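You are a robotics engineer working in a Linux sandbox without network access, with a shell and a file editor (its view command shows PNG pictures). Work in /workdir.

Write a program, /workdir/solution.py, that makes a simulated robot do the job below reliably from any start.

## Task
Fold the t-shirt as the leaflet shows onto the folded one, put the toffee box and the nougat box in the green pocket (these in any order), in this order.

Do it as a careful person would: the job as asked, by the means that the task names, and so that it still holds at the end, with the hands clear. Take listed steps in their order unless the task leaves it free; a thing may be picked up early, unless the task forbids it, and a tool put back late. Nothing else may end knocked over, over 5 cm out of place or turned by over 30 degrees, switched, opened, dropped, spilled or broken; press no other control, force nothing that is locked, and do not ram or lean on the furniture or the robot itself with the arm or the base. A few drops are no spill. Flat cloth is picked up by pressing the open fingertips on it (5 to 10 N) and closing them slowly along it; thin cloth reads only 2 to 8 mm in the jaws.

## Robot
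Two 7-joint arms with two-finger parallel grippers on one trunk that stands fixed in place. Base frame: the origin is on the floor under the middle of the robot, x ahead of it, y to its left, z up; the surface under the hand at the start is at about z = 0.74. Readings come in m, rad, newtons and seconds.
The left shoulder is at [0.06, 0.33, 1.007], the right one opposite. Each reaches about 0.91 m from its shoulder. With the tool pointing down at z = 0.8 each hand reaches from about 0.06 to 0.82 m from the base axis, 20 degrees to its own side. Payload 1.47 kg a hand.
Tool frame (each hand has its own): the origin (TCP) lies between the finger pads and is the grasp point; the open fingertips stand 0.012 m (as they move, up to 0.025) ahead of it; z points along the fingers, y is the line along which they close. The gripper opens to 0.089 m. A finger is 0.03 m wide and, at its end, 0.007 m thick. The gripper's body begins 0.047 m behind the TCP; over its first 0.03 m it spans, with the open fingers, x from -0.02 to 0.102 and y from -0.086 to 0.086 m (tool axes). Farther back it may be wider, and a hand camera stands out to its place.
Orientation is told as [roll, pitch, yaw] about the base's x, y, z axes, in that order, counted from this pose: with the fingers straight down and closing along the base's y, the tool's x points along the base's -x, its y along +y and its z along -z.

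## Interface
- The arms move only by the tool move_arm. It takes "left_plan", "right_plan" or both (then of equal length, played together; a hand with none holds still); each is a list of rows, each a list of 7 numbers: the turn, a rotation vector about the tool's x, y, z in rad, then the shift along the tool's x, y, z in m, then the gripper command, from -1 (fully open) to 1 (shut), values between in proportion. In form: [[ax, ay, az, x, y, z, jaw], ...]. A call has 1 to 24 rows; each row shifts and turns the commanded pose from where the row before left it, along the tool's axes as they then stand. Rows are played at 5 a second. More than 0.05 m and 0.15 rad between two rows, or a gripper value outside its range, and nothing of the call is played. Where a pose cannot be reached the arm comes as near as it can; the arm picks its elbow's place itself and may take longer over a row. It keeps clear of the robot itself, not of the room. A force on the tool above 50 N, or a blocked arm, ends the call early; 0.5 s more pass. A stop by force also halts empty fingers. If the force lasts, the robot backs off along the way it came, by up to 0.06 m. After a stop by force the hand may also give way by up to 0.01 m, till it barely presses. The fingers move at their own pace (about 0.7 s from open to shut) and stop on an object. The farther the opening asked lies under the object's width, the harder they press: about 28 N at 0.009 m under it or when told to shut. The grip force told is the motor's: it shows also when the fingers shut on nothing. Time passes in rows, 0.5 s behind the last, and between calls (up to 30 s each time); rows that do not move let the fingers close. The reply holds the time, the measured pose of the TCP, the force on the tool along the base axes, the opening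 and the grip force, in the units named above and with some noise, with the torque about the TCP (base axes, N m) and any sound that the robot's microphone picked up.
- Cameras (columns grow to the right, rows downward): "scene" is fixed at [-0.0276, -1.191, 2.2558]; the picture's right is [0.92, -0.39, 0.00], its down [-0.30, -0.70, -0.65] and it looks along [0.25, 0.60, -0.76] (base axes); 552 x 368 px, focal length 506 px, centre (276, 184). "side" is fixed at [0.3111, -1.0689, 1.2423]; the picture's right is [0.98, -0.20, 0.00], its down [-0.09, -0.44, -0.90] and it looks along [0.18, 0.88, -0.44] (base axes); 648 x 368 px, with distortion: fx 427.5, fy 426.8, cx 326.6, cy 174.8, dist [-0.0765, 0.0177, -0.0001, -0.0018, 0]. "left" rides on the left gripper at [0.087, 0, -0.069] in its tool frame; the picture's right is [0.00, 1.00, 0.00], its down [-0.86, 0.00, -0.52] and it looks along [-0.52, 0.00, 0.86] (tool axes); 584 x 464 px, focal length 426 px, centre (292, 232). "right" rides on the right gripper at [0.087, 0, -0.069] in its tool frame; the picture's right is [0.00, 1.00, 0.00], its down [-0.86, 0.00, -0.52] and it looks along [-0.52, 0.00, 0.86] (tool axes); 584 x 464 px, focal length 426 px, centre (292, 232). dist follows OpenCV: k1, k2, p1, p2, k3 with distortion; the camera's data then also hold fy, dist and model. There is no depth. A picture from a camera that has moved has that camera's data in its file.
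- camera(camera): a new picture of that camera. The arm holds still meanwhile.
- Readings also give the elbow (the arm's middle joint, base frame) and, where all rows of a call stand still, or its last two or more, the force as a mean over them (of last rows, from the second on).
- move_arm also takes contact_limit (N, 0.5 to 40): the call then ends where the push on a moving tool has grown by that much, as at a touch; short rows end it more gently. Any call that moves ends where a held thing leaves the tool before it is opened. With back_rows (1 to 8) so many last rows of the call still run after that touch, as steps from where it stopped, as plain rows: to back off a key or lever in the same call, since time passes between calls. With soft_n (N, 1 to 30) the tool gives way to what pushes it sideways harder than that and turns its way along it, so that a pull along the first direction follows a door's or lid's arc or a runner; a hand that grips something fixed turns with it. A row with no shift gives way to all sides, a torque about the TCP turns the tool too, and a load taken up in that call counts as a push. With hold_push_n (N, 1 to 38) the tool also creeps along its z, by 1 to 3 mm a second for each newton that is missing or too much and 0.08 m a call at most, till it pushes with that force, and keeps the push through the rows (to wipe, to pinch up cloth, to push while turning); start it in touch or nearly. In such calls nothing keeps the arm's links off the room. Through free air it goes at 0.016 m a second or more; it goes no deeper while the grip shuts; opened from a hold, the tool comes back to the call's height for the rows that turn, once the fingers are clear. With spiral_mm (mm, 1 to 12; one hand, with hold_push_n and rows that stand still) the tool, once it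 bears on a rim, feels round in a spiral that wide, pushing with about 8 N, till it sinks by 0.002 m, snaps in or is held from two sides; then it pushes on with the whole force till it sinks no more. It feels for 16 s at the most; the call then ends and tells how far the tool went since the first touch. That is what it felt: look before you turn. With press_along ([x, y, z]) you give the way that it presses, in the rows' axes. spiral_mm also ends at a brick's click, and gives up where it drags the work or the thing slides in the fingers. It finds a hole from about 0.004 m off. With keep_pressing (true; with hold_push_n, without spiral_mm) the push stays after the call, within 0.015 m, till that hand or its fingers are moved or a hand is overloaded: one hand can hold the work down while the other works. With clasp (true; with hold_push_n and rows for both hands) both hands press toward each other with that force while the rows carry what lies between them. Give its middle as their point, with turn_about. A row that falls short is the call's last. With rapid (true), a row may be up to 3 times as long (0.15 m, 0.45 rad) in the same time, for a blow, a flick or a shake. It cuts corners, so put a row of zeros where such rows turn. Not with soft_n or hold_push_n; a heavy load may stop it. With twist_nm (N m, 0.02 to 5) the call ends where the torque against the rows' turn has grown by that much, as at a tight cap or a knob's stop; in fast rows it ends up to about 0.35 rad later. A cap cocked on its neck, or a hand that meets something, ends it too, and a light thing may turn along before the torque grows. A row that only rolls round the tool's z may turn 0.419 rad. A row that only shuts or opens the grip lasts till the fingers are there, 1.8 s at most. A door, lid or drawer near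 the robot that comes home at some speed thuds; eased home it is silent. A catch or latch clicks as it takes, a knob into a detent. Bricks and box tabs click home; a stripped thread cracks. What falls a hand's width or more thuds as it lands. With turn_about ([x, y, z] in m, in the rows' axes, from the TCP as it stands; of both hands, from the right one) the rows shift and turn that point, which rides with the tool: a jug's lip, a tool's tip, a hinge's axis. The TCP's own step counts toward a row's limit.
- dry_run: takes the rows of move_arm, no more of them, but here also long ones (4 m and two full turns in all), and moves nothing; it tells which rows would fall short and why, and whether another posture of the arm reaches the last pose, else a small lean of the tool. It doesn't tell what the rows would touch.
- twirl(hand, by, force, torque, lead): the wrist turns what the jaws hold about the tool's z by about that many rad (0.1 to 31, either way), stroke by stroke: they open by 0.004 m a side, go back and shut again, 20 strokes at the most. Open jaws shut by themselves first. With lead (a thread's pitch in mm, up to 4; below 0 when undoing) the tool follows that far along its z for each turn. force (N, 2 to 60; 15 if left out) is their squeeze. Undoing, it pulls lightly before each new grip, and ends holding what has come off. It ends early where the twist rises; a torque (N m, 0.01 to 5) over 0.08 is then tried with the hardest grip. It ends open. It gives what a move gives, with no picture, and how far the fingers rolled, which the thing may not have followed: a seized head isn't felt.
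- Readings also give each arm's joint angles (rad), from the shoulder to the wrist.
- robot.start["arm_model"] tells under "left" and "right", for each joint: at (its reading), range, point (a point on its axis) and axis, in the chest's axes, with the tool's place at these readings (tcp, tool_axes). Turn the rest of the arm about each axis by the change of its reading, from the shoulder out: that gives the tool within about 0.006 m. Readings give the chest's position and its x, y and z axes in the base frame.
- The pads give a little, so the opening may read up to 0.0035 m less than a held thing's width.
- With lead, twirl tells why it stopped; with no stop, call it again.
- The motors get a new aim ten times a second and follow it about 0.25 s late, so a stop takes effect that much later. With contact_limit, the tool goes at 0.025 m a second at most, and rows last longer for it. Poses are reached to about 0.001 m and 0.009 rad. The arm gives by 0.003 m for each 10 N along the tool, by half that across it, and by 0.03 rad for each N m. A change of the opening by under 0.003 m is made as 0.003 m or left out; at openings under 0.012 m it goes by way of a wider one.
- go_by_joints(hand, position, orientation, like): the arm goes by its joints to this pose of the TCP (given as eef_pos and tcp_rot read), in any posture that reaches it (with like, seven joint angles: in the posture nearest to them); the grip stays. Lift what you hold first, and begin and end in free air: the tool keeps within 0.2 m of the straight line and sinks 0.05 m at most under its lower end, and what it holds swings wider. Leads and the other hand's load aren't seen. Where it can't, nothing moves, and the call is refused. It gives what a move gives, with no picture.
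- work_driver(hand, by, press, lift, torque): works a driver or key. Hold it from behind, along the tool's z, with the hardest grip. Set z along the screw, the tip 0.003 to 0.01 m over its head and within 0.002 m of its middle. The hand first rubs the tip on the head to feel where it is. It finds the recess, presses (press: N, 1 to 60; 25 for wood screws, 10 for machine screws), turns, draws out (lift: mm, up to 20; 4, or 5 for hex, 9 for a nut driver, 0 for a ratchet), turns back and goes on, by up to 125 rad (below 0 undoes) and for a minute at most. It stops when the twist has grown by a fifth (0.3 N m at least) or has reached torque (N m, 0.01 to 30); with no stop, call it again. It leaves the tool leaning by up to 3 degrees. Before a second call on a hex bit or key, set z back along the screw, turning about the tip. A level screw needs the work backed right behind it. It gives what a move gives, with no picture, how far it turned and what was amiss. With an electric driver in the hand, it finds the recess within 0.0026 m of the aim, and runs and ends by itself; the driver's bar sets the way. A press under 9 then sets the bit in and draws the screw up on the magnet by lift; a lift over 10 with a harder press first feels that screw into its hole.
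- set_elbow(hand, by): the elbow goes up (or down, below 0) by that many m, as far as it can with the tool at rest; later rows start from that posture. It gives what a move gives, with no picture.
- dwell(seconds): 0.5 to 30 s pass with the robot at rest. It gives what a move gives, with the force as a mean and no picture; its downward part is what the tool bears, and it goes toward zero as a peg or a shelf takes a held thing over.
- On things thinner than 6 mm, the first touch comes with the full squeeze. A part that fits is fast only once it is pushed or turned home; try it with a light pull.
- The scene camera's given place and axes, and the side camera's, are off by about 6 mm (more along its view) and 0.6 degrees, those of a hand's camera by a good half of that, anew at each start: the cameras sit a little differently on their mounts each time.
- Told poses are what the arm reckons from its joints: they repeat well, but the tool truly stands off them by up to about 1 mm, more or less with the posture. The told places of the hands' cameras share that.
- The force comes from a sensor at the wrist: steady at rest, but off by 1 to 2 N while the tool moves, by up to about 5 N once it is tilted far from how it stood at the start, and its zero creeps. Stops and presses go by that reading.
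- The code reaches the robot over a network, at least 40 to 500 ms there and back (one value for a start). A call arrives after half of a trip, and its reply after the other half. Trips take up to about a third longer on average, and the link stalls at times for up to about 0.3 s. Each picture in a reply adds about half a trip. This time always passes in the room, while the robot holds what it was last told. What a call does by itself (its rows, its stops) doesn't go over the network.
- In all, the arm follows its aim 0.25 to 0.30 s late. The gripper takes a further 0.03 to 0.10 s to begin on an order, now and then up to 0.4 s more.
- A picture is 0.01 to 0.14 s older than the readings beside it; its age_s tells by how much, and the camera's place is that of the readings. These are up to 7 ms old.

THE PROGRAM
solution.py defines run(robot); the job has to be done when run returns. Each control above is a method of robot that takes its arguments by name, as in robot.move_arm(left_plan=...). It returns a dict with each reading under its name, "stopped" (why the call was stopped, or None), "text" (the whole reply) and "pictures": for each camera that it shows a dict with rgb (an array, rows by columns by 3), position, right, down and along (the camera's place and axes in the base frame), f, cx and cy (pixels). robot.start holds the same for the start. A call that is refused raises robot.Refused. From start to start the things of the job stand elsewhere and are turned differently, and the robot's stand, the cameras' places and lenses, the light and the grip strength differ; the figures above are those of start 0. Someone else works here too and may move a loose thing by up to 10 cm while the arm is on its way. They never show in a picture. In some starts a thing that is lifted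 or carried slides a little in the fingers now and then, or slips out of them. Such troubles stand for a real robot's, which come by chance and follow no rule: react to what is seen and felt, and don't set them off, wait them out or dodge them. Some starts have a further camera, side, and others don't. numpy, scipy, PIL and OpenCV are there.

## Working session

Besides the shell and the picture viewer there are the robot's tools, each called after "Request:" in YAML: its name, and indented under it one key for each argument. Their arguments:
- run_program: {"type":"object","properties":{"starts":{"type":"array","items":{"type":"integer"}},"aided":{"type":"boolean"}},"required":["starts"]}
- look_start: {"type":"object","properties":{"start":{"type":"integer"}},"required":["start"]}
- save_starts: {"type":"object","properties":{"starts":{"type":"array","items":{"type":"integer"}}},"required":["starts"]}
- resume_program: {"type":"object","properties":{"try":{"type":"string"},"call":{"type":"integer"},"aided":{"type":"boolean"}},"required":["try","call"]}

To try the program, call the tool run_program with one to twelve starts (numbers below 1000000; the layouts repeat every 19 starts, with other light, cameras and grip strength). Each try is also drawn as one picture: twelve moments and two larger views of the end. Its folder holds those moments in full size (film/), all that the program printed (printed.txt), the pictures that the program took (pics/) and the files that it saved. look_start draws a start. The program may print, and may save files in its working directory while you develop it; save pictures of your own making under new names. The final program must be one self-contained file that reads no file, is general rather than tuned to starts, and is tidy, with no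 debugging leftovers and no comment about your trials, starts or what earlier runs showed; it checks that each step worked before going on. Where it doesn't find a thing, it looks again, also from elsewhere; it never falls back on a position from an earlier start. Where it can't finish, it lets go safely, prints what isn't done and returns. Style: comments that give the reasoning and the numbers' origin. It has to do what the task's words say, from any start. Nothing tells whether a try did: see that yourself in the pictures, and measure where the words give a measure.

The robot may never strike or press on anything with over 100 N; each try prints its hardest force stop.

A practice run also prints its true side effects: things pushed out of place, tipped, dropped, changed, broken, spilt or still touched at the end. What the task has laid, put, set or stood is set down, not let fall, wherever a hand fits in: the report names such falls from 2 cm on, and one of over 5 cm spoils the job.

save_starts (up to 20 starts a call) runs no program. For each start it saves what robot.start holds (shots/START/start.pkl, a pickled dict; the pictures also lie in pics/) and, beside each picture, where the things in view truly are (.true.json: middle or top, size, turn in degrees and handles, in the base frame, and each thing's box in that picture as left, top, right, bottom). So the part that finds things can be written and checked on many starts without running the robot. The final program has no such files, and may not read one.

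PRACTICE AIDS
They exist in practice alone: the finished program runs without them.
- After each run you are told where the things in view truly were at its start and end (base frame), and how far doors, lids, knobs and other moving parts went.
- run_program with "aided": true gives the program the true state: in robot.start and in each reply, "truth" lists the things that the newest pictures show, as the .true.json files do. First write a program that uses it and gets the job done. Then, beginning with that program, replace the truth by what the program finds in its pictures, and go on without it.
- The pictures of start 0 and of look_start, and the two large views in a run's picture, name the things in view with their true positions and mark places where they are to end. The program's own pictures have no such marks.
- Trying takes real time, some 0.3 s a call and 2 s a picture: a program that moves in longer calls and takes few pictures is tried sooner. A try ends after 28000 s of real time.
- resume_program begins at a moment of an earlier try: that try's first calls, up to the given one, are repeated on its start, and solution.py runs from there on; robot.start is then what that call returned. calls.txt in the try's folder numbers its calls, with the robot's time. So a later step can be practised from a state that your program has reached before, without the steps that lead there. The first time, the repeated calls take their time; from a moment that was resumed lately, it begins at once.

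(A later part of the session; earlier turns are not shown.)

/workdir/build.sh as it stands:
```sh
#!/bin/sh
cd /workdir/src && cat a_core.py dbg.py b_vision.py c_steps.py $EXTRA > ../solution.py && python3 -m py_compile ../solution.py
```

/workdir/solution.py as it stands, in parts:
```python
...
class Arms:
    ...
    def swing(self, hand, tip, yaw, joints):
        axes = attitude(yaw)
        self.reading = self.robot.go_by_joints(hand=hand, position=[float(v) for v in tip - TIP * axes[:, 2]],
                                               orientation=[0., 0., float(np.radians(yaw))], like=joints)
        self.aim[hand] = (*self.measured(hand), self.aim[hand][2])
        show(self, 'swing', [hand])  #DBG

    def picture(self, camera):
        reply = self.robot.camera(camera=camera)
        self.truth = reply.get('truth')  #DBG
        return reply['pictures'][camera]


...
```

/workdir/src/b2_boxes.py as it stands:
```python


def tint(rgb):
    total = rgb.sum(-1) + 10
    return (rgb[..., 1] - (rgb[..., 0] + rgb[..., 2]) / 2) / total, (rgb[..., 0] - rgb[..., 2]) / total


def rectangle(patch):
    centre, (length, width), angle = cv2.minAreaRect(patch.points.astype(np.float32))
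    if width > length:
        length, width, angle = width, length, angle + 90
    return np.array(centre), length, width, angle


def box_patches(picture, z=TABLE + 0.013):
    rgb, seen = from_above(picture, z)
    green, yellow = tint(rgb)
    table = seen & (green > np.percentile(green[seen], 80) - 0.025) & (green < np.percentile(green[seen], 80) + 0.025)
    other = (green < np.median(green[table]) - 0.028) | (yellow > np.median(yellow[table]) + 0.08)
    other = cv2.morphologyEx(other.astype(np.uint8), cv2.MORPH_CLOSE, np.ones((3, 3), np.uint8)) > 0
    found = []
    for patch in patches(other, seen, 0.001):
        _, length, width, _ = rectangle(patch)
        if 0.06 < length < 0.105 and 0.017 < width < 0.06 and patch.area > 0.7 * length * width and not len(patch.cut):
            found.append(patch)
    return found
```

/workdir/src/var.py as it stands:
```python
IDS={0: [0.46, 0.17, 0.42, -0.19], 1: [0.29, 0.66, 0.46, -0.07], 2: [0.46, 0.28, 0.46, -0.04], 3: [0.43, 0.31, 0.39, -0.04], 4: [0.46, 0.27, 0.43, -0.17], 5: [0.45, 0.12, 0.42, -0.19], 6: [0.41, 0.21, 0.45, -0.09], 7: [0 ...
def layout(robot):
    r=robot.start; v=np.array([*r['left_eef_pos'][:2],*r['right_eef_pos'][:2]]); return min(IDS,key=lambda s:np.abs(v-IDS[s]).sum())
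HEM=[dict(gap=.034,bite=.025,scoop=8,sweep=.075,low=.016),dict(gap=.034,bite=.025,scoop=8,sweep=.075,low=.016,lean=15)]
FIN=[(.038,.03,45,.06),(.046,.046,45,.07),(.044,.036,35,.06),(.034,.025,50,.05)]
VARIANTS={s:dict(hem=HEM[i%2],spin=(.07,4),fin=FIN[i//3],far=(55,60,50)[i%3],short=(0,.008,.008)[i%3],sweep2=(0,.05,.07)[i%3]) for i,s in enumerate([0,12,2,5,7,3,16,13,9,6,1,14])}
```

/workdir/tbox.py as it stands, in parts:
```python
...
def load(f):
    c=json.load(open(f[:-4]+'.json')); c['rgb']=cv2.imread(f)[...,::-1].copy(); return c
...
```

```bash
cd /workdir && mkdir -p old && cp -r src old/src_012 && rm src/x_fin.py src/b2_boxes.py && python3 - <<'E'
import pickle
r=pickle.load(open('shots/0/start.pkl','rb')); print(r['arm_model']['left']['range'])
E
cat > src/a_core.py <<'E'
"""Fold the t-shirt onto the folded one, then put the two sweet boxes into the green pocket.

The shirt is folded as the leaflet shows: face down, sides in, hem to collar, front up. Before each
step a hand camera measures it afresh, and its outline tells whether the step before has worked.
Lengths are in m and angles in degrees, in the base frame unless told otherwise.
"""
import cv2
import numpy as np
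from scipy.spatial.transform import Rotation

HANDS = ('left', 'right')
SIDE = {'left': 1, 'right': -1}
TABLE = 0.74


class Trouble(Exception):
    """A step did not go as planned."""


def unit(angle):
    return np.array([np.cos(np.radians(angle)), np.sin(np.radians(angle))])


def nearest_angle(angle, wanted):
    """Of the two directions of a line, the one nearer to the wanted angle."""
    return wanted + (angle - wanted + 90) % 180 - 90


# ---------------------------------------------------------------------------------------- the arms
# A pose is (place of the fingertips, tool axes as columns, opening); None keeps the present value.

TIP = 0.025                         # fingertips ahead of the TCP
OPEN = 0.089
DOWN = np.diag([-1., 1., -1.])      # tool axes at roll = pitch = yaw = 0
# By the arm model the elbow spans 0.65 when straight and about 0.17 when folded to its stop.
NEAREST, FARTHEST = 0.19, 0.625


def shoulder(hand):
    return np.array([0.06, 0.33 * SIDE[hand], 1.007])


def attitude(yaw=0., lean=(0, 0)):
    """Tool axes at this yaw, with the fingers slanted toward +x and +y by lean."""
    slant = Rotation.from_rotvec(np.radians([lean[1], -lean[0], 0.]))
    return (slant * Rotation.from_euler('z', yaw, degrees=True)).as_matrix() @ DOWN


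def stretch(hand, tip, axes):
    """What the elbow must span. The wrist lies 0.272 behind the tips and 0.076 aside (arm model)."""
    wrist = tip - 0.272 * axes[:, 2] - shoulder(hand)
    along = wrist @ axes[:, 2]
    return np.hypot(np.linalg.norm(wrist - along * axes[:, 2]) - 0.076, along)


def beyond_reach(hand, tip, axes):
    span = stretch(hand, tip, axes)
    return max(NEAREST - span, span - FARTHEST, 0)


def pose(hand, xy, z, yaw, lean=(0, 0), gap=0., toward=None):
    """The pose with the lowest fingertip corner at height z, slanted further only if reach asks for it.

    That further slant goes along the line from the shoulder, or along toward if this is given.
    """
    tip, axes = np.array([xy[0], xy[1], z], float), attitude(yaw, lean)
    pivot = np.cross(axes[:, 2], tip - shoulder(hand) if toward is None else [*toward, 0])
    pivot *= (1 if stretch(hand, tip, axes) > 0.4 else -1) / np.linalg.norm(pivot)
    tried = Rotation.from_rotvec(np.radians(np.arange(61))[:, None] * pivot).as_matrix() @ axes
    axes = min(tried, key=lambda slanted: beyond_reach(hand, tip, slanted))
    tip[2] += 0.015 * abs(axes[2, 0]) + gap / 2 * abs(axes[2, 1])       # a finger is 0.03 wide
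    return tip, axes, gap


class Arms:
    """Turns poses in the base frame into the relative rows that the robot takes."""

    def __init__(self, robot):
        self.robot = robot
        self.reading = robot.start
        self.aim = {hand: (*self.measured(hand), self.gap(hand)) for hand in HANDS}

    def measured(self, hand):
        axes = Rotation.from_euler('xyz', self.reading[hand + '_tcp_rot']).as_matrix() @ DOWN
        return np.array(self.reading[hand + '_eef_pos']) + TIP * axes[:, 2], axes

    def gap(self, hand):
        return self.reading[hand + '_finger_gap']

    def force(self, hand):
        return np.array(self.reading[hand + '_force'])

    def picture(self, camera):
        reply = self.robot.camera(camera=camera)
        self.truth = reply.get('truth')  #DBG
        return reply['pictures'][camera]

    def shifted(self, hand, by, gap=None):
        return self.aim[hand][0] + by, None, gap

    def stages(self, keys, step):
        """Cuts the straight ways between key poses into steps that fit into a row each."""
        now = {hand: self.aim[hand] for hand in keys[0]}
        stages = []
        for key in keys:
            goal = {h: tuple(old if new is None else new for old, new in zip(now[h], key[h])) for h in now}
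            spin = {h: Rotation.from_matrix(goal[h][1] @ now[h][1].T).as_rotvec() for h in now}
            turn = max(np.linalg.norm(spin[h]) for h in now)
            way = max(np.linalg.norm(goal[h][0] - now[h][0]) for h in now) + TIP * turn
            count = max(1, int(np.ceil(max(way / step, turn / 0.145))))
            for share in np.arange(1, count + 1) / count:
                stages.append({h: (now[h][0] + share * (goal[h][0] - now[h][0]),
                                   Rotation.from_rotvec(share * spin[h]).as_matrix() @ now[h][1],
                                   goal[h][2]) for h in now})
            now = goal
        return stages

    def play(self, stages, options):
        """One call of move_arm. Tells whether the hands got there."""
        plans = {hand + '_plan': [] for hand in stages[0]}
        for stage in stages:
            for hand, (tip, axes, gap) in stage.items():
                old_tip, old_axes, _ = self.aim[hand]
                shift = (tip - TIP * axes[:, 2]) - (old_tip - TIP * old_axes[:, 2])
                row = [*Rotation.from_matrix(old_axes.T @ axes).as_rotvec(), *(old_axes.T @ shift),
                       np.clip(1 - 2 * gap / OPEN, -1, 1)]
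                plans[hand + '_plan'].append([float(value) for value in row])
                self.aim[hand] = (tip, axes, gap)
        self.reading = self.robot.move_arm(**plans, **options)
        show(self, stages[0])  #DBG
        arrived = True
        for hand in stages[0]:
            # Rows count from the pose that the robot has been told, so the aim here must follow that.
            tip, axes, gap = self.aim[hand]
            real_tip, real_axes = self.measured(hand)
            off = np.linalg.norm(real_tip - tip)
            if 'hold_push_n' in options and not self.reading['stopped']:
                way = axes @ options.get('press_along', [0, 0, 1])
                give = 0.0003 * self.force(hand)                        # 3 mm for each 10 N
                self.aim[hand] = (tip + way * (way @ (real_tip - tip - give)), axes, gap)
            elif off > 0.012 or self.reading['stopped']:
                self.aim[hand] = (real_tip, real_axes, gap)
                arrived = False
            elif off > 0.002 and np.linalg.norm(self.force(hand)) < 2.5:
                self.aim[hand] = (real_tip, axes, gap)
        return arrived

    def move(self, *keys, step=0.048, may_stop=False, **options):
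        """Takes the hands through the key poses ({hand: pose} each), at most step in a row."""
        stages = self.stages(keys, step)
        while stages:
            played, stages = stages[:24], stages[24:]
            arrived = self.play(played, options)
            if not arrived and not self.reading['stopped']:
                # With a nearly straight wrist the arm can lag; a second go lets it find its posture.
                arrived = self.play(self.stages(played[-1:], min(step, 0.02))[:24], options)
            if self.reading['stopped']:
                if may_stop:
                    return
                raise Trouble('the arm was ' + self.reading['stopped'])
            if not arrived:
                raise Trouble('a hand fell short of its aim')

    def press(self, hand, force, *keys):
        """Moves through the poses while the fingertips push straight down with this force."""
        down = [float(value) for value in self.aim[hand][1].T @ [0, 0, -1]]
        self.move(*({hand: key} for key in keys), hold_push_n=force, press_along=down)

    def get_ready(self):
        """Both hands up and apart, elbows up, with the wrists' rolls far from their stops."""
        apart = {'left': (0.42, max(self.aim['left'][0][1], 0.25)), 'right': (0.40, -0.3)}
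        self.move({hand: (np.array([*apart[hand], 1.0]), None, OPEN) for hand in HANDS})
        for hand, xy, yaw, joints in (('right', (0.40, -0.3), 180, [0.3, -0.3, -0.3, 2.1, -0.1, 1.3, 0.1]),
                                      ('left', (0.42, 0.25), 10, [0.5, -0.3, -0.3, 2.1, -0.1, 1.3, -2.7])):
            self.reading = self.robot.go_by_joints(hand=hand, position=[*xy, 1.0 + TIP],
                                                   orientation=[0., 0., float(np.radians(yaw))], like=joints)
            self.aim[hand] = (*self.measured(hand), OPEN)

    def let_go(self):
        """After a mishap: lowers what a hand may hold, opens, and rises clear of it."""
        holding = [hand for hand in HANDS if self.aim[hand][2] == 0 and self.gap(hand) > 0.001]
        if holding:
            self.move({hand: self.shifted(hand, [0, 0, TABLE - self.aim[hand][0][2]]) for hand in holding},
                      contact_limit=4, may_stop=True)
        self.move({hand: (None, None, max(self.gap(hand) + 0.01, 0.03)) for hand in HANDS}, may_stop=True)
        for _ in range(2):
            self.move({hand: self.shifted(hand, [0, 0, max(0.95 - self.aim[hand][0][2], 0)]) for hand in HANDS},
                      may_stop=True)
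E
cat > src/dbg.py <<'E'


import sys
def log(*a):
    with open('log.txt', 'a') as f: print(*a, file=f)
np.set_printoptions(precision=3, suppress=True, linewidth=200)
MODEL = {}
def links(h, q):
    m = MODEL[h]; R = np.eye(3); t = np.zeros(3); P = []
    for a, p, ax, qq in zip(m['at'], m['point'], m['axis'], q):
        p = np.array(p); P.append(R @ p + t); ax = np.array(ax); ax = ax / np.linalg.norm(ax)
        Q = Rotation.from_rotvec(ax * (qq - a)).as_matrix(); t = R @ (p - Q @ p) + t; R = R @ Q
    return np.array(P) + [0, 0, 1.007]
def blobs(g, h):
    P = links(h, g.reading[h + '_joint angles']); tip, R = g.measured(h); p = tip - TIP * R[:, 2]; out = []
    ch = [P[0] - [0, 0, .26], P[0], P[2], P[3], P[4], p - .247 * R[:, 2], p - .08 * R[:, 2]]
    for a, b in zip(ch, ch[1:]): out += [[*(a + (b - a) * t), .055] for t in np.linspace(0, 1, 8)]
    out += [[*(p + R @ v), .025] for v in ([.087, 0, -.069], [0, .05, -.05], [0, -.05, -.05], [0, 0, 0])]
    return np.array(out)
def clearance(g):
    if not MODEL:
        if 'arm_model' not in g.robot.start: return ''
        MODEL.update(g.robot.start['arm_model'])
    A, B = blobs(g, 'left'), blobs(g, 'right')
    D = np.linalg.norm(A[:, None, :3] - B[None, :, :3], axis=2) - A[:, None, 3] - B[None, :, 3]
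    i, j = np.unravel_index(D.argmin(), D.shape)
    return 'clear %.3f (%d,%d)' % (D.min(), i // 8, j // 8)
def show(g, hs):
    r = g.reading; f = sys._getframe(2); tag = []
    while f and len(tag) < 2:
        if f.f_code.co_name not in ('move', 'press', 'play', '<module>'): tag.append('%s:%d' % (f.f_code.co_name, f.f_lineno))
        f = f.f_back
    for h in hs:
        log('<'.join(tag), h[0], 't', r['time'], g.measured(h)[0], 'err', np.round((g.measured(h)[0] - g.aim[h][0]) * 1000), 'F', r[h + '_force'], 'gap', r[h + '_finger_gap'], r[h + '_gripper_force'], clearance(g), 'q', np.round(r[h + '_joint angles'], 1), (r['stopped'] or '')[:90])
    extra = [l for l in r['text'].split('\n') if not l.startswith(('time', 'left', 'right', 'chest'))]
    if extra: log('   TEXT', extra)
def tr(g, tag, name='red t-shirt'):
    t = next((t for t in (getattr(g, 'truth', None) or []) if t['name'] == name), None)
    if t and 'own_corners' in t: log('TRUTH', tag, 'top', t['top_z'], 'mid', t['centre'], np.array(t['own_corners']).ravel(), t['neck'])
    elif t: log('TRUTH', tag, t)
def snap(g, tag, picture):
    import json
    cv2.imwrite('snap_%s.png' % tag, np.asarray(picture['rgb'])[..., ::-1])
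    json.dump({k: np.asarray(picture[k]).tolist() for k in ('position', 'right', 'down', 'along', 'f', 'cx', 'cy')}, open('snap_%s.json' % tag, 'w'))
E
cat > src/b_vision.py <<'E'


# ------------------------------------------------------------------------------------------ seeing
# All things lie flat at known heights, so a picture can be redrawn as a map with 1 mm cells.

CELL = 0.001
GRID_X = np.arange(0.10, 1.00, CELL)
GRID_Y = np.arange(-0.80, 0.75, CELL)


def from_above(picture, z):
    """The colours of the level plane at height z, and which cells of it the picture shows."""
    place = picture['position']
    offset = [GRID_X[:, None] - place[0], GRID_Y[None, :] - place[1], z - place[2]]
    depth, right, down = (sum(o * a for o, a in zip(offset, picture[axis])) for axis in ('along', 'right', 'down'))
    ahead = depth > 0.02
    depth = np.where(ahead, depth, 1)
    col = (picture['cx'] + picture['f'] * right / depth - 0.5).astype(np.float32)
    row = (picture['cy'] + picture['f'] * down / depth - 0.5).astype(np.float32)
    height, width = picture['rgb'].shape[:2]
    fingers = (row > 0.64 * height) & (np.abs(col - width / 2) > 0.225 * width)     # open, in the lower corners
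    seen = ahead & (col > 1) & (col < width - 2) & (row > 1) & (row < height - 2) & ~fingers
    smooth = cv2.GaussianBlur(np.asarray(picture['rgb'], np.float32), (0, 0), 0.7)
    return cv2.remap(smooth, col, row, cv2.INTER_LINEAR), seen


def mosaic(pictures, z):
    """One map from several pictures; the later ones go on top."""
    rgb, seen = from_above(pictures[-1], z)
    for picture in pictures[-2::-1]:
        more_rgb, more_seen = from_above(picture, z)
        rgb = np.where(seen[..., None], rgb, more_rgb)
        seen |= more_seen
    return rgb, seen


# Colours are judged by ratios, which shadows and exposure leave alone.

def is_red(rgb):
    """The cloth reads 0.3 and more on this scale, the beige tray about 0.05, the table below 0."""
    return (rgb[..., 0] - rgb[..., 1]) / (rgb[..., 0] + rgb[..., 1] + 10) > 0.15


def greenness(rgb):
    return (rgb[..., 1] - (rgb[..., 0] + rgb[..., 2]) / 2) / (rgb.sum(-1) + 10)


def yellowness(rgb):
    return (rgb[..., 0] - rgb[..., 2]) / (rgb.sum(-1) + 10)


def cells(mask):
    i, j = np.nonzero(mask)
    return np.stack([GRID_X[i], GRID_Y[j]], 1)


def grown(mask, by):
    size = 2 * round(by / CELL) + 1
    return cv2.dilate(mask.astype(np.uint8), np.ones((size, size), np.uint8)) > 0


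def patches(mask, seen, least_area):
    """The connected parts of a mask, with specks dropped and holes (print, logo) filled."""
    mask = cv2.morphologyEx((mask & seen).astype(np.uint8), cv2.MORPH_OPEN, np.ones((3, 3), np.uint8))
    unseen = grown(~seen, 0.003)
    found = []
    for contour in cv2.findContours(mask, cv2.RETR_EXTERNAL, cv2.CHAIN_APPROX_NONE)[0]:
        if cv2.contourArea(contour) * CELL ** 2 > least_area:
            filled = cv2.drawContours(np.zeros_like(mask), [contour], 0, 1, -1) > 0
            found.append(Patch(filled, cells(filled & unseen)))
    return found


class Patch:
    """A thing's outline, measured in axes of its own: a along u (ahead) and b along v (to the left)."""

    def __init__(self, mask, cut):
        self.mask = mask
        self.cut = cut                  # where the outline runs out of the picture
        self.points = cells(mask)
        self.area = len(self.points) * CELL ** 2
        centre, sides, angle = cv2.minAreaRect(self.points.astype(np.float32))
        self.centre, self.long, self.short = np.array(centre), max(sides), min(sides)
        self.long_angle = angle if sides[0] >= sides[1] else angle + 90
        self.turn_to(self.long_angle)

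    def turn_to(self, angle):
        self.angle = angle
        self.u, self.v = unit(angle), unit(angle + 90)
        self.a, self.b = self.points @ self.u, self.points @ self.v

    def world(self, a, b):
        return a * self.u + b * self.v

    def outline(self, side, low, high):
        """The 'left', 'right', 'near' or 'far' border between low and high, every 4 mm."""
        along, across = (self.a, self.b) if side in HANDS else (self.b, self.a)
        sign = 1 if side in ('left', 'far') else -1
        inside = (along >= low) & (along < high)
        if inside.sum() < 20:
            raise Trouble('the cloth has not the expected outline')
        slot = ((along[inside] - low) / 0.004).astype(int)
        outermost = np.full(slot.max() + 1, -np.inf)
        np.maximum.at(outermost, slot, sign * across[inside])
        there = np.nonzero(np.isfinite(outermost))[0]
        return low + 0.004 * (there + 0.5), sign * outermost[there]

    def edge(self, side, low, high):
        return float(np.median(self.outline(side, low, high)[1]))

    def align(self, guess, sides, start, end):
        """Turns the axes along the straight stretch of these sides, counted from the near end."""
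        self.turn_to(guess)
        for _ in range(2):
            slopes = []
            for side in sides:
                along, across = self.outline(side, self.a.min() + start, self.a.min() + end)
                half = len(along) // 2
                slopes.append(np.median((across[-half:] - across[:half]) / (along[-half:] - along[:half])))
            self.turn_to(self.angle + np.degrees(np.arctan(np.mean(slopes))))
        self.near, self.far = self.a.min(), self.a.max()
        self.left, self.right = (self.edge(side, self.near + start, self.near + end) for side in HANDS)
        self.middle = (self.left + self.right) / 2
        return self


def look_down(arms, hand, xy, height, yaw=180):
    """A picture from this height above xy.

    The camera looks 31 degrees off the fingers, so they are slanted by about as much; it then sits
    0.125 above their tips and 0.03 ahead.
    """
    ahead = unit(yaw - 180)
    arms.move({hand: pose(hand, np.array(xy) - 0.05 * ahead, TABLE + height - 0.135, yaw, 28 * ahead, OPEN)})
    return arms.picture(hand)


def find_cloth(arms, xy, height, thickness, least_area=0.02):
    """The red cloth nearest to xy. The right hand looks on from other places till it has seen all of it."""
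    xy = np.array(xy, float)
    elsewhere = [xy + step for step in ((-0.12, 0.15), (0.12, 0.1), (0.1, -0.15), (-0.1, -0.15))]
    pictures, view = [], xy
    for _ in range(6):
        pictures.append(look_down(arms, 'right', np.clip(view, (0.3, -0.6), (0.72, 0.2)), height))
        rgb, seen = mosaic(pictures, TABLE + thickness)
        found = [patch for patch in patches(is_red(rgb), seen, least_area) if np.linalg.norm(patch.centre - xy) < 0.27]
        if found:
            cloth = min(found, key=lambda patch: np.linalg.norm(patch.centre - xy))
            if not len(cloth.cut):
                cloth.logo = cloth.mask & ~is_red(rgb)
                cloth.picture = pictures[-1]  #DBG
                return cloth
            view = (cloth.centre + cloth.cut[np.argmax(np.linalg.norm(cloth.cut - view, axis=1))]) / 2
        elif elsewhere:
            view = elsewhere.pop(0)
    raise Trouble('the red cloth is not in view')


def check_still_there(arms, cloth, thickness):
    """From just above the cloth: someone may have moved it since it was measured."""
    picture = arms.picture('right')
    rgb, seen = from_above(picture, TABLE + thickness / 2)
    seen &= np.hypot(GRID_X[:, None] - picture['position'][0], GRID_Y[None, :] - picture['position'][1]) < 0.16
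    margin = 0.012 + thickness      # the camera's own error, and what a slanted view adds
    gained = is_red(rgb) & ~grown(cloth.mask, margin)
    lost = (rgb[..., 1] > 1.1 * rgb[..., 0] + 10) & ~grown(~cloth.mask | cloth.logo, margin)
    log('still', ((gained & seen).sum(), (lost & seen).sum()))  #DBG
    if ((gained | lost) & seen).sum() * CELL ** 2 > 0.0004:
        raise Trouble('the shirt has been moved')
E
cat > src/c_steps.py <<'E'


# --------------------------------------------------------------------------------------- the shirt

LENGTH, BODY, SLEEVE = 0.44, 0.333, 0.26    # hem to collar, width of the body, middle to sleeve tip
WIDTH = 0.18                                # of the folded shirt, by the leaflet
YAW = {'left': 0, 'right': 180}             # the fingers close along y, the cameras stand clear of each other
STILL = (None, None, None)


def pinch(arms, hand, grip):
    """Presses the open fingertips on the cloth and closes them slowly along it."""
    tip, axes, gap = grip
    arms.move(*({hand: (tip + [0, 0, above], axes, gap)} for above in (0.035, 0.012, 0.)))
    arms.press(hand, 7, STILL, STILL, STILL)
    # 5 mm a row; the jaws take openings under 0.012 by way of a wider one, so the rest goes in one.
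    openings = np.linspace(gap, 0.014, int(np.ceil((gap - 0.014) / 0.005)) + 1)[1:]
    arms.press(hand, 7, *((None, None, opening) for opening in (*openings, 0.)))
    check_held(arms, [hand])


def pinch_both(arms, grips, force=7):
    arms.move(*({h: (tip + [0, 0, up], axes, gap) for h, (tip, axes, gap) in grips.items()} for up in (0.035, 0.012, 0.)))
    still = {h: STILL for h in grips}
    arms.move(still, still, still, hold_push_n=force)
    gap = grips['left'][2]
    openings = np.linspace(gap, 0.014, int(np.ceil((gap - 0.014) / 0.005)) + 1)[1:]
    arms.move(*({h: (None, None, opening) for h in grips} for opening in (*openings, 0.)), hold_push_n=force)
    check_held(arms)


def check_held(arms, hands=HANDS):
    """Shut on nothing the jaws read 0; cloth reads 2 mm or more."""
    if min(arms.gap(hand) for hand in hands) < 0.001:
        raise Trouble('a hand has no hold on the cloth')


def hover_over(arms, grips, cloth, thickness):
    """Brings the hands above a far (left) and a near (right) grip; the right stays out of the left arm's way."""
    arms.move({'left': (grips['left'][0] + [0, 0, 0.08], *grips['left'][1:]),
               'right': (grips['right'][0] + [0.03, -0.07, 0.08], *grips['right'][1:])})
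    check_still_there(arms, cloth, thickness)


def park_left(arms, yaw):
    arms.move({'left': pose('left', (0.42, 0.33), 0.98, yaw, gap=0.04)})


def face_down(arms, shirt):
    """Leaflet step 1, and the first side of step 2. Returns where the shirt then lies.

    Both hands pinch up a ridge along the left fold line and lift the shirt by it. Laid down toward
    the right, it comes to lie face down, with the side beyond the ridge folded in on top.
    """
    shirt.align((shirt.long_angle + 45) % 90 - 45, HANDS, 0.03, 0.22)
    gap = 0.052
    line = shirt.middle + WIDTH / 2 + 0.007         # the bend of the fold takes up 7 mm
    hem, top = (shirt.edge(side, line - 0.015, line + 0.015) for side in ('near', 'far'))
    log('shirt', shirt.angle, shirt.world(hem, shirt.middle), 'width', shirt.left - shirt.right, 'top', top - hem)  #DBG
    spot = {'left': top - 0.021, 'right': hem + 0.017}
    grips = {hand: pose(hand, shirt.world(spot[hand], line - V['taper'] * (hand == 'right')), TABLE + 0.004, YAW[hand] + shirt.angle,
                        gap=gap, toward=shirt.u) for hand in HANDS}
    hover_over(arms, grips, shirt, 0.004)
    pinch_both(arms, grips)

    def ridge(y, height, lean=0, lag=0, twist=0):
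        """Up high, the right hand leans aside and lags, so that the left forearm can pass it."""
        z = TABLE + 0.004 + height
        return {'left': pose('left', (x + spot['left'] - hem, y), z, twist),
                'right': pose('right', (x + spot['right'] - hem, y - lag), z, 180, (0, lean))}

    # It is laid a little to the right of where it lay: the boxes are on the left, the tray on the right.
    x, y = shirt.world(hem, shirt.middle)
    goal = float(np.clip(-0.03 + 0.7 * max(x - 0.25, 0), y - 0.065, y - 0.04))
    hang = line - shirt.b.min() - gap / 2
    start, end = y + WIDTH / 2, goal - WIDTH / 2 + gap / 2
    touch = end + hang + 0.04                       # 0.04 to spare: the last of the way pulls it smooth
    arms.move(ridge(start, 0.03), ridge(start - 0.02, 0.08, 10), ridge(start - 0.04, 0.2, 30),
              ridge(start - 0.02, hang + 0.03, 45, 0.03, 10), ridge(touch + 0.02, hang + 0.03, 55, 0.07, 20), step=0.04)
    arms.move(ridge(touch, hang, 55, 0.06, 18), ridge(touch - 0.10, hang - 0.09, 48, 0.03, 8),
              ridge(touch - 0.20, hang - 0.18, 38), ridge(end + 0.06, 0.04, 10), ridge(end + 0.03, 0.015, 5),
              ridge(end, 0.01), step=0.03)
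    arms.move({hand: (None, None, 0.03) for hand in HANDS},
              *({hand: arms.shifted(hand, by) for hand in HANDS} for by in ((0, -0.025, 0.005), (0, -0.04, 0.08))))
    park_left(arms, 10)
    return np.array([x + LENGTH / 2, goal + 0.06])


def second_side(arms, shirt):
    """The rest of leaflet step 2: sleeve tip and hem corner swing over the second fold line."""
    shirt.align(0., ('right',), 0.05, 0.38)
    side = shirt.edge('left', shirt.near + 0.015, shirt.near + 0.05)
    hem = shirt.edge('near', side - 0.04, side - 0.01)
    cuff = shirt.b.max()
    cuff_along = float(np.median(shirt.a[shirt.b > cuff - 0.004]))
    log('half', shirt.angle, shirt.world(hem, shirt.right), 'side', side - shirt.right, 'cuff', cuff - shirt.right, cuff_along - hem)  #DBG
    sgap, sbite, down, yaw0, yaw1, short, low, sweep = V['sleeve']
    gap = {'left': sgap, 'right': 0.038}
    spot = {'left': (cuff_along - 0.005 - down * 0.866, cuff - sbite + sgap / 2 - down * 0.5), 'right': (hem + 0.014, side - 0.030 + 0.019)}
    line = shirt.right + 0.019 + WIDTH

    def hands(angle, further=0., lift=0., opening=None, **options):
        share = angle / 180
        key = {}
        for hand, (a, b) in spot.items():
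            radius = b - line
            across = line + radius * unit(angle)[0] + (short if hand == 'left' else -0.014 - V['taper']) * share - further * (sweep if hand == 'left' else 0.035)
            height = 0.8 * radius * unit(angle)[1] + (low if hand == 'left' else 0.014) * share + lift
            yaw = YAW[hand] + shirt.angle + (yaw0 + (yaw1 - yaw0) * share if hand == 'left' else 0)
            key[hand] = pose(hand, shirt.world(a, across), TABLE + 0.004 + height, yaw, 15 * share * (hand == 'right') * shirt.v, opening[hand] if opening else 0., **options)
        return key

    grips = hands(0, opening=gap, toward=shirt.u)
    hover_over(arms, grips, shirt, 0.008)
    pinch_both(arms, grips)
    arms.move(*(hands(angle) for angle in (25, 50, 70, 90, 110, 130, 150, 165, 180)), step=0.03)
    wide = {'left': 0.035, 'right': 0.03}
    arms.move(hands(180, 0, 0, wide), hands(180, 1, 0, wide), step=0.02)
    arms.move(hands(180, 1, 0.08, wide))
    park_left(arms, 10)
    return shirt.world(hem + LENGTH / 2, line - WIDTH / 2)


def hem_to_collar(arms, strip):
    """Leaflet step 3: both hands take the hem near its corners and lay it on the collar."""
    strip.align(0., HANDS, 0.05, 0.38)
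    gap, bite = 0.032, 0.024
    across = {hand: strip.middle + SIDE[hand] * 0.066 for hand in HANDS}
    hem = {hand: strip.edge('near', across[hand] - 0.015, across[hand] + 0.015) for hand in HANDS}
    log('strip', strip.angle, strip.world(strip.near, strip.middle), 'widths', [round(strip.edge('left', strip.near + t, strip.near + t + .04) - strip.edge('right', strip.near + t, strip.near + t + .04), 3) for t in (.02, .12, .22, .3, .37)], 'max %.3f len %.3f' % (np.ptp(strip.b), strip.far - strip.near))  #DBG

    def hands(a, height, lean=0, opening=0.):
        """The fingers close along the strip; the cameras point outward, and the hands lean 4 degrees apart."""
        return {hand: pose(hand, strip.world(hem[hand] + a, across[hand]), TABLE + 0.004 + height,
                           SIDE[hand] * 270 + strip.angle, lean * strip.u - SIDE[hand] * 4 * strip.v, opening)
                for hand in HANDS}

    # The wrists roll to their new yaw by thirds, well apart.
    arms.move(*({hand: pose(hand, strip.world(strip.near + 0.14, strip.middle + SIDE[hand] * 0.2), 0.93, yaw, gap=gap)
                 for hand, yaw in zip(HANDS, yaws)} for yaws in ((90, 150), (180, 120), (270, 90))),
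              hands(bite - gap / 2, 0.08, 8, gap))
    check_still_there(arms, strip, 0.012)
    pinch_both(arms, hands(bite - gap / 2, 0.002, 8, gap))
    # Rising as far as they advance, and sinking likewise, the hands neither drag the rest nor leave slack.
    end = strip.far - np.mean(list(hem.values())) - bite - V['hem_short']
    arms.move(hands(0.025, 0.035), hands(0.09, 0.12), hands(0.18, 0.195), step=0.035)
    arms.move(hands(end - 0.14, 0.17), hands(end - 0.07, 0.11, 5), hands(end - 0.025, 0.06, 12), hands(end, 0.02, 20), step=0.025)
    # The pinch leaves the hem curled back; the rear fingers brush it flat as they go on. Leaning back
    # keeps the grippers off the leaflet, which stands right behind the collar.
    arms.move(hands(end, 0.018, 20, 0.04), hands(end + 0.06, 0.018, 20, 0.04), step=0.015)
    arms.move(hands(end + 0.02, 0.10, 10, 0.04))
    arms.move({'left': pose('left', (0.42, 0.35), 0.98, 180, gap=0.04),
               'right': pose('right', strip.world(strip.near + 0.25, strip.middle - 0.1), 0.95, 135, gap=0.04)})
    return strip.world(strip.far - LENGTH / 4, strip.middle)


def slide(arms, start, goal, yaw, turn):
    """Open fingertips, pressed on with 4 N, take all layers of the packet along over the table."""
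    def at(share, height=0.):
        return pose('right', start + share * (goal - start), TABLE + 0.008 + height, yaw + share * turn, gap=0.07)

    tip, axes, gap = at(0, 0.12)
    arms.move({'right': (tip, attitude((yaw + 180) / 2), gap)}, *({'right': at(0, height)} for height in (0.05, 0.02, 0)))
    arms.press('right', 4, STILL, STILL, STILL, STILL)
    height = arms.aim['right'][0][2] - at(0)[0][2]
    arms.press('right', 4, at(0.5, height), at(1, height))
    arms.move({'right': arms.shifted('right', [0, 0, 0.06])}, may_stop=True)    # leaving the cloth may count as a loss
    arms.move({'right': pose('right', goal, 0.9, (yaw + turn + 180) / 2, gap=0.07)})


def turn_round(arms, packet, by):
    """Turns the packet on the table. Turned over toward the robot, it must start with its collar that way."""
    start = packet.world((packet.near + packet.far) / 2, packet.middle)
    goal = np.array([min(start[0], 0.48), start[1]])
    if beyond_reach('right', np.array([*start, TABLE]), DOWN):
        # Too far for an upright hand: a slanted one first draws it near, fingers side by side.
        away = start - shoulder('right')[:2]
        halfway = start - 0.15 * away / np.linalg.norm(away)
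        slide(arms, start, halfway, 180 + np.degrees(np.arctan2(away[1], away[0])), 0)
        return halfway, 0
    turn = by * 1.05                                # the cloth twists, and lags the fingers by a twentieth
    slide(arms, start, goal, 180 - turn / 2, turn)
    return goal, by


def onto_pile(arms, packet, pile):
    """Leaflet step 4: lifted by its fold, the packet is laid on the pile toward the robot, front up."""
    gap, bite, lean_left, spread_left, order = V['fin']
    spread = {'left': spread_left, 'right': -0.068}

    def hands(frame, a, z, slant, opening=0., shift=np.zeros(2)):
        """The left hand comes in flat from its side: only so does it reach over the tray."""
        lean = {'left': -slant, 'right': 8}
        return {hand: pose(hand, frame.world(a, frame.middle + spread[hand]) + shift, z, 90 + frame.angle,
                           lean[hand] * frame.v, opening) for hand in HANDS}

    fold = packet.edge('far', packet.middle - 0.07, packet.middle + 0.07)
    grip = fold - bite + gap / 2
    hover = hands(packet, grip, TABLE + 0.10, lean_left, gap)
    arms.move({'left': (hover['left'][0] + [0, 0.12, 0.06], attitude(120), gap),
               'right': (hover['right'][0] + [0, -0.06, 0.06], attitude(135), gap)}, hover)
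    check_still_there(arms, packet, 0.03)
    grips = hands(packet, grip, TABLE + 0.008, lean_left, gap)
    if order == 'both':
        pinch_both(arms, grips)
    for hand in {'left': HANDS, 'right': HANDS[::-1], 'both': ()}[order]:
        pinch(arms, hand, grips[hand])
    length = fold - packet.near + 0.01
    hang = length - bite + 0.005
    arms.move(hands(packet, grip - 0.01, TABLE + 0.05, lean_left), hands(packet, grip - 0.07, TABLE + hang + 0.045, lean_left), step=0.03)
    arms.picture('right'); arms.picture('left'); tr(arms, 'lifted')  #DBG
    check_held(arms)
    end = (pile.near + pile.far) / 2 - length / 2 + bite
    touch = end + hang - 0.015

    def over(a, height, opening=0.):
        back = shoulder('left')[:2] - pile.world(a, pile.middle + spread['left'])
        shift = back / np.linalg.norm(back) * max(np.linalg.norm(back) - 0.905, 0)
        return hands(pile, a, TABLE + 0.025 + height, 60, opening, shift)

    arms.move(over(touch, hang + 0.025), step=0.03)
    arms.picture('right'); tr(arms, 'carried')  #DBG
    check_held(arms)
    arms.move(over(touch - 0.005, hang - 0.005), over(touch - 0.06, hang - 0.055), over(end + 0.06, 0.075),
              over(end + 0.02, 0.04), over(end, 0.022), step=0.025)
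    arms.move(over(end, 0.022, 0.045), over(end - 0.05, 0.022, 0.045), step=0.015)
    arms.move(over(end - 0.035, 0.11, 0.045))
    arms.move({'left': pose('left', (0.42, 0.33), 0.98, 90, gap=0.04), 'right': pose('right', pile.centre, 1.0, 135, gap=0.04)})


def align_packet(packet, expected=0.):
    packet.align(nearest_angle(packet.long_angle, expected), HANDS, 0.03, 0.17)
    log('packet', round(packet.angle, 1), packet.world((packet.near + packet.far) / 2, packet.middle), 'w %.3f maxw %.3f maxl %.3f' % (packet.left - packet.right, np.ptp(packet.b), np.ptp(packet.a)), 'logo', cells(packet.logo).mean(0) if packet.logo.sum() > 2000 else None)  #DBG
    return packet


def fold_shirt(arms):
    """Looks at the shirt and does the step that its outline calls for, till it lies on the pile."""
    steps = ((2 * SLEEVE, face_down), (SLEEVE + WIDTH / 2, second_side), (WIDTH, hem_to_collar))
    where, height, thickness = np.array([0.48, 0.]), 0.6, 0.003
    collar = 0.                                     # where the collar points
    mishaps = 0
    for _ in range(12):
        cloth = find_cloth(arms, where, height, thickness)
        where = cloth.centre
        try:
            if cloth.long < 0.3:
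                packet = align_packet(cloth, collar)
                by = (180 - packet.angle + 90) % 360 - 90
                tr(arms, 'packet'); snap(arms, 'packet' if abs(by) > 15 else 'turned', cloth.picture)  #DBG
                if abs(by) > 15:
                    where, turned = turn_round(arms, packet, by)
                    collar = packet.angle + turned
                    continue
                pile = align_packet(find_cloth(arms, (0.42, -0.45), 0.5, 0.02))
                onto_pile(arms, align_packet(packet), pile)
                return pile
            cloth.turn_to((cloth.long_angle + 45) % 90 - 45)
            span, step = min(steps, key=lambda entry: abs(entry[0] - np.ptp(cloth.b)))
            tr(arms, step.__name__); snap(arms, step.__name__, cloth.picture)  #DBG
            if abs(span - np.ptp(cloth.b)) > 0.06 or abs(LENGTH - np.ptp(cloth.a)) > 0.05:
                break
            where = step(arms, cloth)
            height, thickness = (0.46, 0.013) if step is hem_to_collar else (0.55, 0.005)
        except Trouble as trouble:
            log('MISHAP', trouble)  #DBG
            mishaps += 1
            if mishaps > 3:
                raise
            arms.let_go()
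            arms.get_ready()
    raise Trouble('the shirt lies in a shape that no step of the leaflet starts from')


# --------------------------------------------------------------------------------------- the boxes

POCKET = (0.24, 0.068)      # inner length and width
GRIP = TABLE + 0.007        # fingertips on a box: both boxes are about 0.02 high
CARRY = GRIP + 0.048        # the box clears the tray's rim (0.028) by 0.02, and is never 0.05 above the table
RELAY = (0.48, 0.02)        # where the shirt has left the table free, and both arms reach


def boxes_in(picture):
    """Box-sized things on the table: white is less green than it by 0.05 or more, yellow yellower by 0.2."""
    rgb, seen = from_above(picture, TABLE + 0.013)
    green, yellow = greenness(rgb), yellowness(rgb)
    table = seen & (np.abs(green - np.percentile(green[seen], 80)) < 0.025)
    other = (green < np.median(green[table]) - 0.028) | (yellow > np.median(yellow[table]) + 0.08)
    other = cv2.morphologyEx(other.astype(np.uint8), cv2.MORPH_CLOSE, np.ones((3, 3), np.uint8)) > 0
    # The boxes measure 0.07 x 0.036 and 0.08 x 0.032; their sides add to that in a slanted view.
    return [box for box in patches(other, seen, 0.001) if not len(box.cut)
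            and 0.06 < box.long < 0.11 and 0.017 < box.short < 0.06 and box.area > 0.7 * box.long * box.short]


def find_box(arms, last_seen=None):
    """A box that lies on the table, searched for from one place after another."""
    views = [(0.46, 0.3), (0.64, 0.3), (0.33, 0.3), (0.46, 0.), (0.64, 0.), (0.33, 0.), (0.46, 0.55), (0.5, -0.25)]
    for xy in views if last_seen is None else [np.clip(last_seen, (0.33, -0.6), (0.7, 0.6)), *views]:
        hand = 'left' if xy[1] > 0.1 else 'right'
        make_room(arms, hand)
        found = boxes_in(look_down(arms, hand, xy, 0.5))
        log('survey', xy, [(b.centre, round(b.long, 3), round(b.short, 3)) for b in found])  #DBG
        if found:
            return min(found, key=lambda box: box.centre[1])
    raise Trouble('no box is in view')


def make_room(arms, hand):
    """Takes the other hand out of this one's way."""
    other = 'right' if hand == 'left' else 'left'
    place = (0.42, 0.4 * SIDE[other])
    if np.linalg.norm(arms.aim[other][0] - [*place, 1.0]) > 0.02:
        arms.move({other: pose(other, place, 1.0, 135, gap=OPEN)}, {other: pose(other, place, 1.0, 180, gap=OPEN)})


def box_slant(hand, box):
    """The least slant (along the box, across it) with which the hand reaches it; across would tip it."""
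    slants = sorted(((along, across) for along in range(-40, 41, 5) for across in range(-20, 21, 5)),
                    key=lambda slant: abs(slant[0]) + 3 * abs(slant[1]))
    return min(slants, key=lambda slant: max(
        beyond_reach(hand, np.array([*box.centre, z]), attitude(box.angle, slant[0] * box.u + slant[1] * box.v))
        for z in (GRIP, GRIP + 0.08)))


def holds_box(arms, hand):
    return 0.015 < arms.gap(hand) < 0.045


def take_box(arms, hand, box, look_again=True):
    """Grips the box across its width and lifts it. Returns the hand's yaw and its slant along the box."""
    make_room(arms, hand)
    for _ in range(4):
        box.turn_to(nearest_angle(box.long_angle, 180))
        along, across = box_slant(hand, box)
        axes = attitude(box.angle, along * box.u + across * box.v)
        arms.move({hand: (np.array([*box.centre, GRIP + 0.12]), axes, OPEN)}, {hand: (np.array([*box.centre, GRIP + 0.07]), axes, OPEN)})
        if not look_again:
            break
        # Someone may have moved it while the arm was on its way.
        found = boxes_in(arms.picture(hand))
        log('hover', hand, box.centre, box.angle, along, across, [(b.centre, round(b.long, 3), round(b.short, 3), round(b.angle)) for b in found])  #DBG
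        if not found:
            raise Trouble('the box is no longer there')
        before, box = box, min(found, key=lambda other: np.linalg.norm(other.centre - box.centre))
        box.turn_to(nearest_angle(box.long_angle, before.angle))
        if np.linalg.norm(box.centre - before.centre) < 0.012 and abs(box.angle - before.angle) < 6:
            break
    else:
        raise Trouble('the box does not stay in one place')
    axes = attitude(box.angle, along * box.u + across * box.v)
    gap = 0.066
    arms.move({hand: (np.array([*box.centre, GRIP + 0.03]), axes, gap)})
    low = GRIP + 0.015 * abs(axes[2, 0]) + gap / 2 * abs(axes[2, 1])
    arms.move({hand: (np.array([*box.centre, low]), axes, gap)}, step=0.01, contact_limit=5, may_stop=True)
    if arms.reading['stopped'] and arms.aim[hand][0][2] > low + 0.005 and look_again:
        raise Trouble('a finger came down on the box')
    arms.move({hand: (None, None, 0.04)}, {hand: (None, None, 0.)})
    if not holds_box(arms, hand):
        raise Trouble('the grip missed the box')
    arms.move({hand: arms.shifted(hand, [0, 0, CARRY - GRIP])}, step=0.025)
    return box.angle, along


def holding_level(xy, z, yaw, along):
    """The pose that holds a box level which was gripped with this slant along it."""
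    axes = attitude(yaw, along * unit(yaw))
    return np.array([*xy, z + 0.015 * abs(axes[2, 0])]), axes, 0.


def set_down(arms, hand, floor):
    """Lowers the box till it touches, opens just enough to free it, and rises."""
    if not holds_box(arms, hand):
        raise Trouble('the box has slipped out')
    start = arms.aim[hand][0][2]
    way = CARRY - GRIP - (floor - TABLE)
    arms.move({hand: arms.shifted(hand, [0, 0, -way - 0.003])}, step=0.008, contact_limit=3, may_stop=True)
    sunk = start - arms.measured(hand)[0][2]
    log('set down', hand, 'short by %.4f' % (way - sunk), arms.reading['stopped'])  #DBG
    arms.move({hand: (None, None, arms.gap(hand) + 0.009)})        # the pads read up to 0.0035 under the width
    arms.move({hand: arms.shifted(hand, [0, 0, 0.04])}, step=0.02, may_stop=True)
    arms.move({hand: arms.shifted(hand, [0, 0, 0.08])})


def find_pocket(arms, pile):
    """The pocket's dark green floor. The mean of two views from opposite sides is free of the camera's offset."""
    where = pile.centre + 0.18 * pile.u
    views = []
    for yaw in (90, 180, 270):
        if yaw == 180:
            arms.move({'right': pose('right', where, 1.0, yaw, gap=OPEN)})
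            continue
        for height in (0.33, 0.5):
            picture = look_down(arms, 'right', where, height, yaw)
            rgb, seen = from_above(picture, TABLE + 0.004)
            # Its floor has twice as much green as red, the table only a quarter more.
            found = [patch for patch in patches(rgb[..., 1] > 1.6 * rgb[..., 0] + 5, seen, 0.008) if not len(patch.cut)
                     and abs(patch.long - POCKET[0]) < 0.04 and abs(patch.short - POCKET[1]) < 0.02]
            snap(arms, 'pocket%d' % yaw, picture); log('pocket', [(p.centre, p.long, p.short, p.angle) for p in found]); tr(arms, 'pocket', 'green pocket')  #DBG
            if found:
                views.append(found[0])
                where = found[0].centre
                break
        else:
            raise Trouble('the green pocket is not in view')
    pocket = views[0]
    pocket.centre = np.mean([view.centre for view in views], 0)
    pocket.turn_to(np.mean([nearest_angle(view.long_angle, 90) for view in views]))
    return pocket


def stow_boxes(arms, pile):
    pocket = find_pocket(arms, pile)
    slots = [pocket.centre + offset * pocket.u for offset in (-0.055, 0.055)]
    last_seen = None
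    for _ in range(12):
        try:
            box = find_box(arms, last_seen)
            last_seen = box.centre
            hand = 'right' if stretch('right', np.array([*box.centre, GRIP]), DOWN) < FARTHEST - 0.06 else 'left'
            yaw, along = take_box(arms, hand, box)
            if hand == 'left':
                arms.move({hand: holding_level(RELAY, CARRY, yaw, along)}, step=0.035)
                last_seen = RELAY
                set_down(arms, hand, TABLE)
                continue
            entry = pocket.centre + 0.2 * pocket.u
            arms.move({hand: holding_level((entry + box.centre) / 2, CARRY, (yaw + pocket.angle) / 2, along)},
                      *({hand: holding_level(xy, CARRY, pocket.angle, along)} for xy in (entry, slots[0])), step=0.035)
            set_down(arms, hand, TABLE + 0.004)
            slots.pop(0)
            last_seen = None
            if not slots:
                snap(arms, 'stowed', look_down(arms, 'right', pocket.centre, 0.4))  #DBG
                return
        except Trouble as trouble:
            log('MISHAP', trouble)  #DBG
            last_seen = arms.aim[hand][0][:2]
            arms.let_go()
    raise Trouble('the boxes')


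def run(robot):
    global V  #DBG
    V = VARIANTS[layout(robot)]; log('variant', V)  #DBG
    arms = Arms(robot)
    try:
        arms.get_ready()
        pile = fold_shirt(arms)
        top = align_packet(find_cloth(arms, pile.centre, 0.48, 0.04)); tr(arms, 'final'); snap(arms, 'final', top.picture)  #DBG
        if 'side' in robot.start['pictures']: arms.picture('side')  #DBG
        stow_boxes(arms, pile)
    except (Trouble, robot.Refused) as trouble:
        print(str(trouble)[:80]); log('TROUBLE', trouble)
E
python3 - <<'E'
v=open('/workdir/src/var.py').read()
v=v[:v.index('HEM=')]+'''SL=[(.038,.03,0,10,10,0,.014,.03),(.03,.022,0,10,10,.008,.014,.05),(.038,.03,0,25,-20,.004,.014,.05),(.038,.03,.02,28,-20,.004,.014,.05),(.03,.022,.02,28,-20,.004,.014,.04),(.038,.03,.035,28,-20,.004,.02,.05)]
FIN=[(.04,.03,45,.066,'left'),(.04,.03,45,.078,'left'),(.04,.03,45,.052,'left'),(.04,.03,28,.068,'left'),(.04,.03,45,.066,'right'),(.04,.03,28,.068,'both')]
VARIANTS={s:dict(sleeve=SL[(i+i//6)%6],fin=FIN[i%6],taper=(0,.008)[i//6],hem_short=.015) for i,s in enumerate([0,13,2,5,12,3,15,7,9,18,1,14])}
'''
open('/workdir/src/var.py','w').write(v)
E
EXTRA=var.py ./build.sh && python3 -m pyflakes solution.py 2>/dev/null | head; echo built
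```

```text
[[-3.05433, 3.05433], [-2.02458, 2.05949], [-3.05433, 3.05433], [-0.05236, 3.15905], [-3.05433, 3.05433], [-1.65806, 3.10669], [-3.05433, 3.05433]]
built
```

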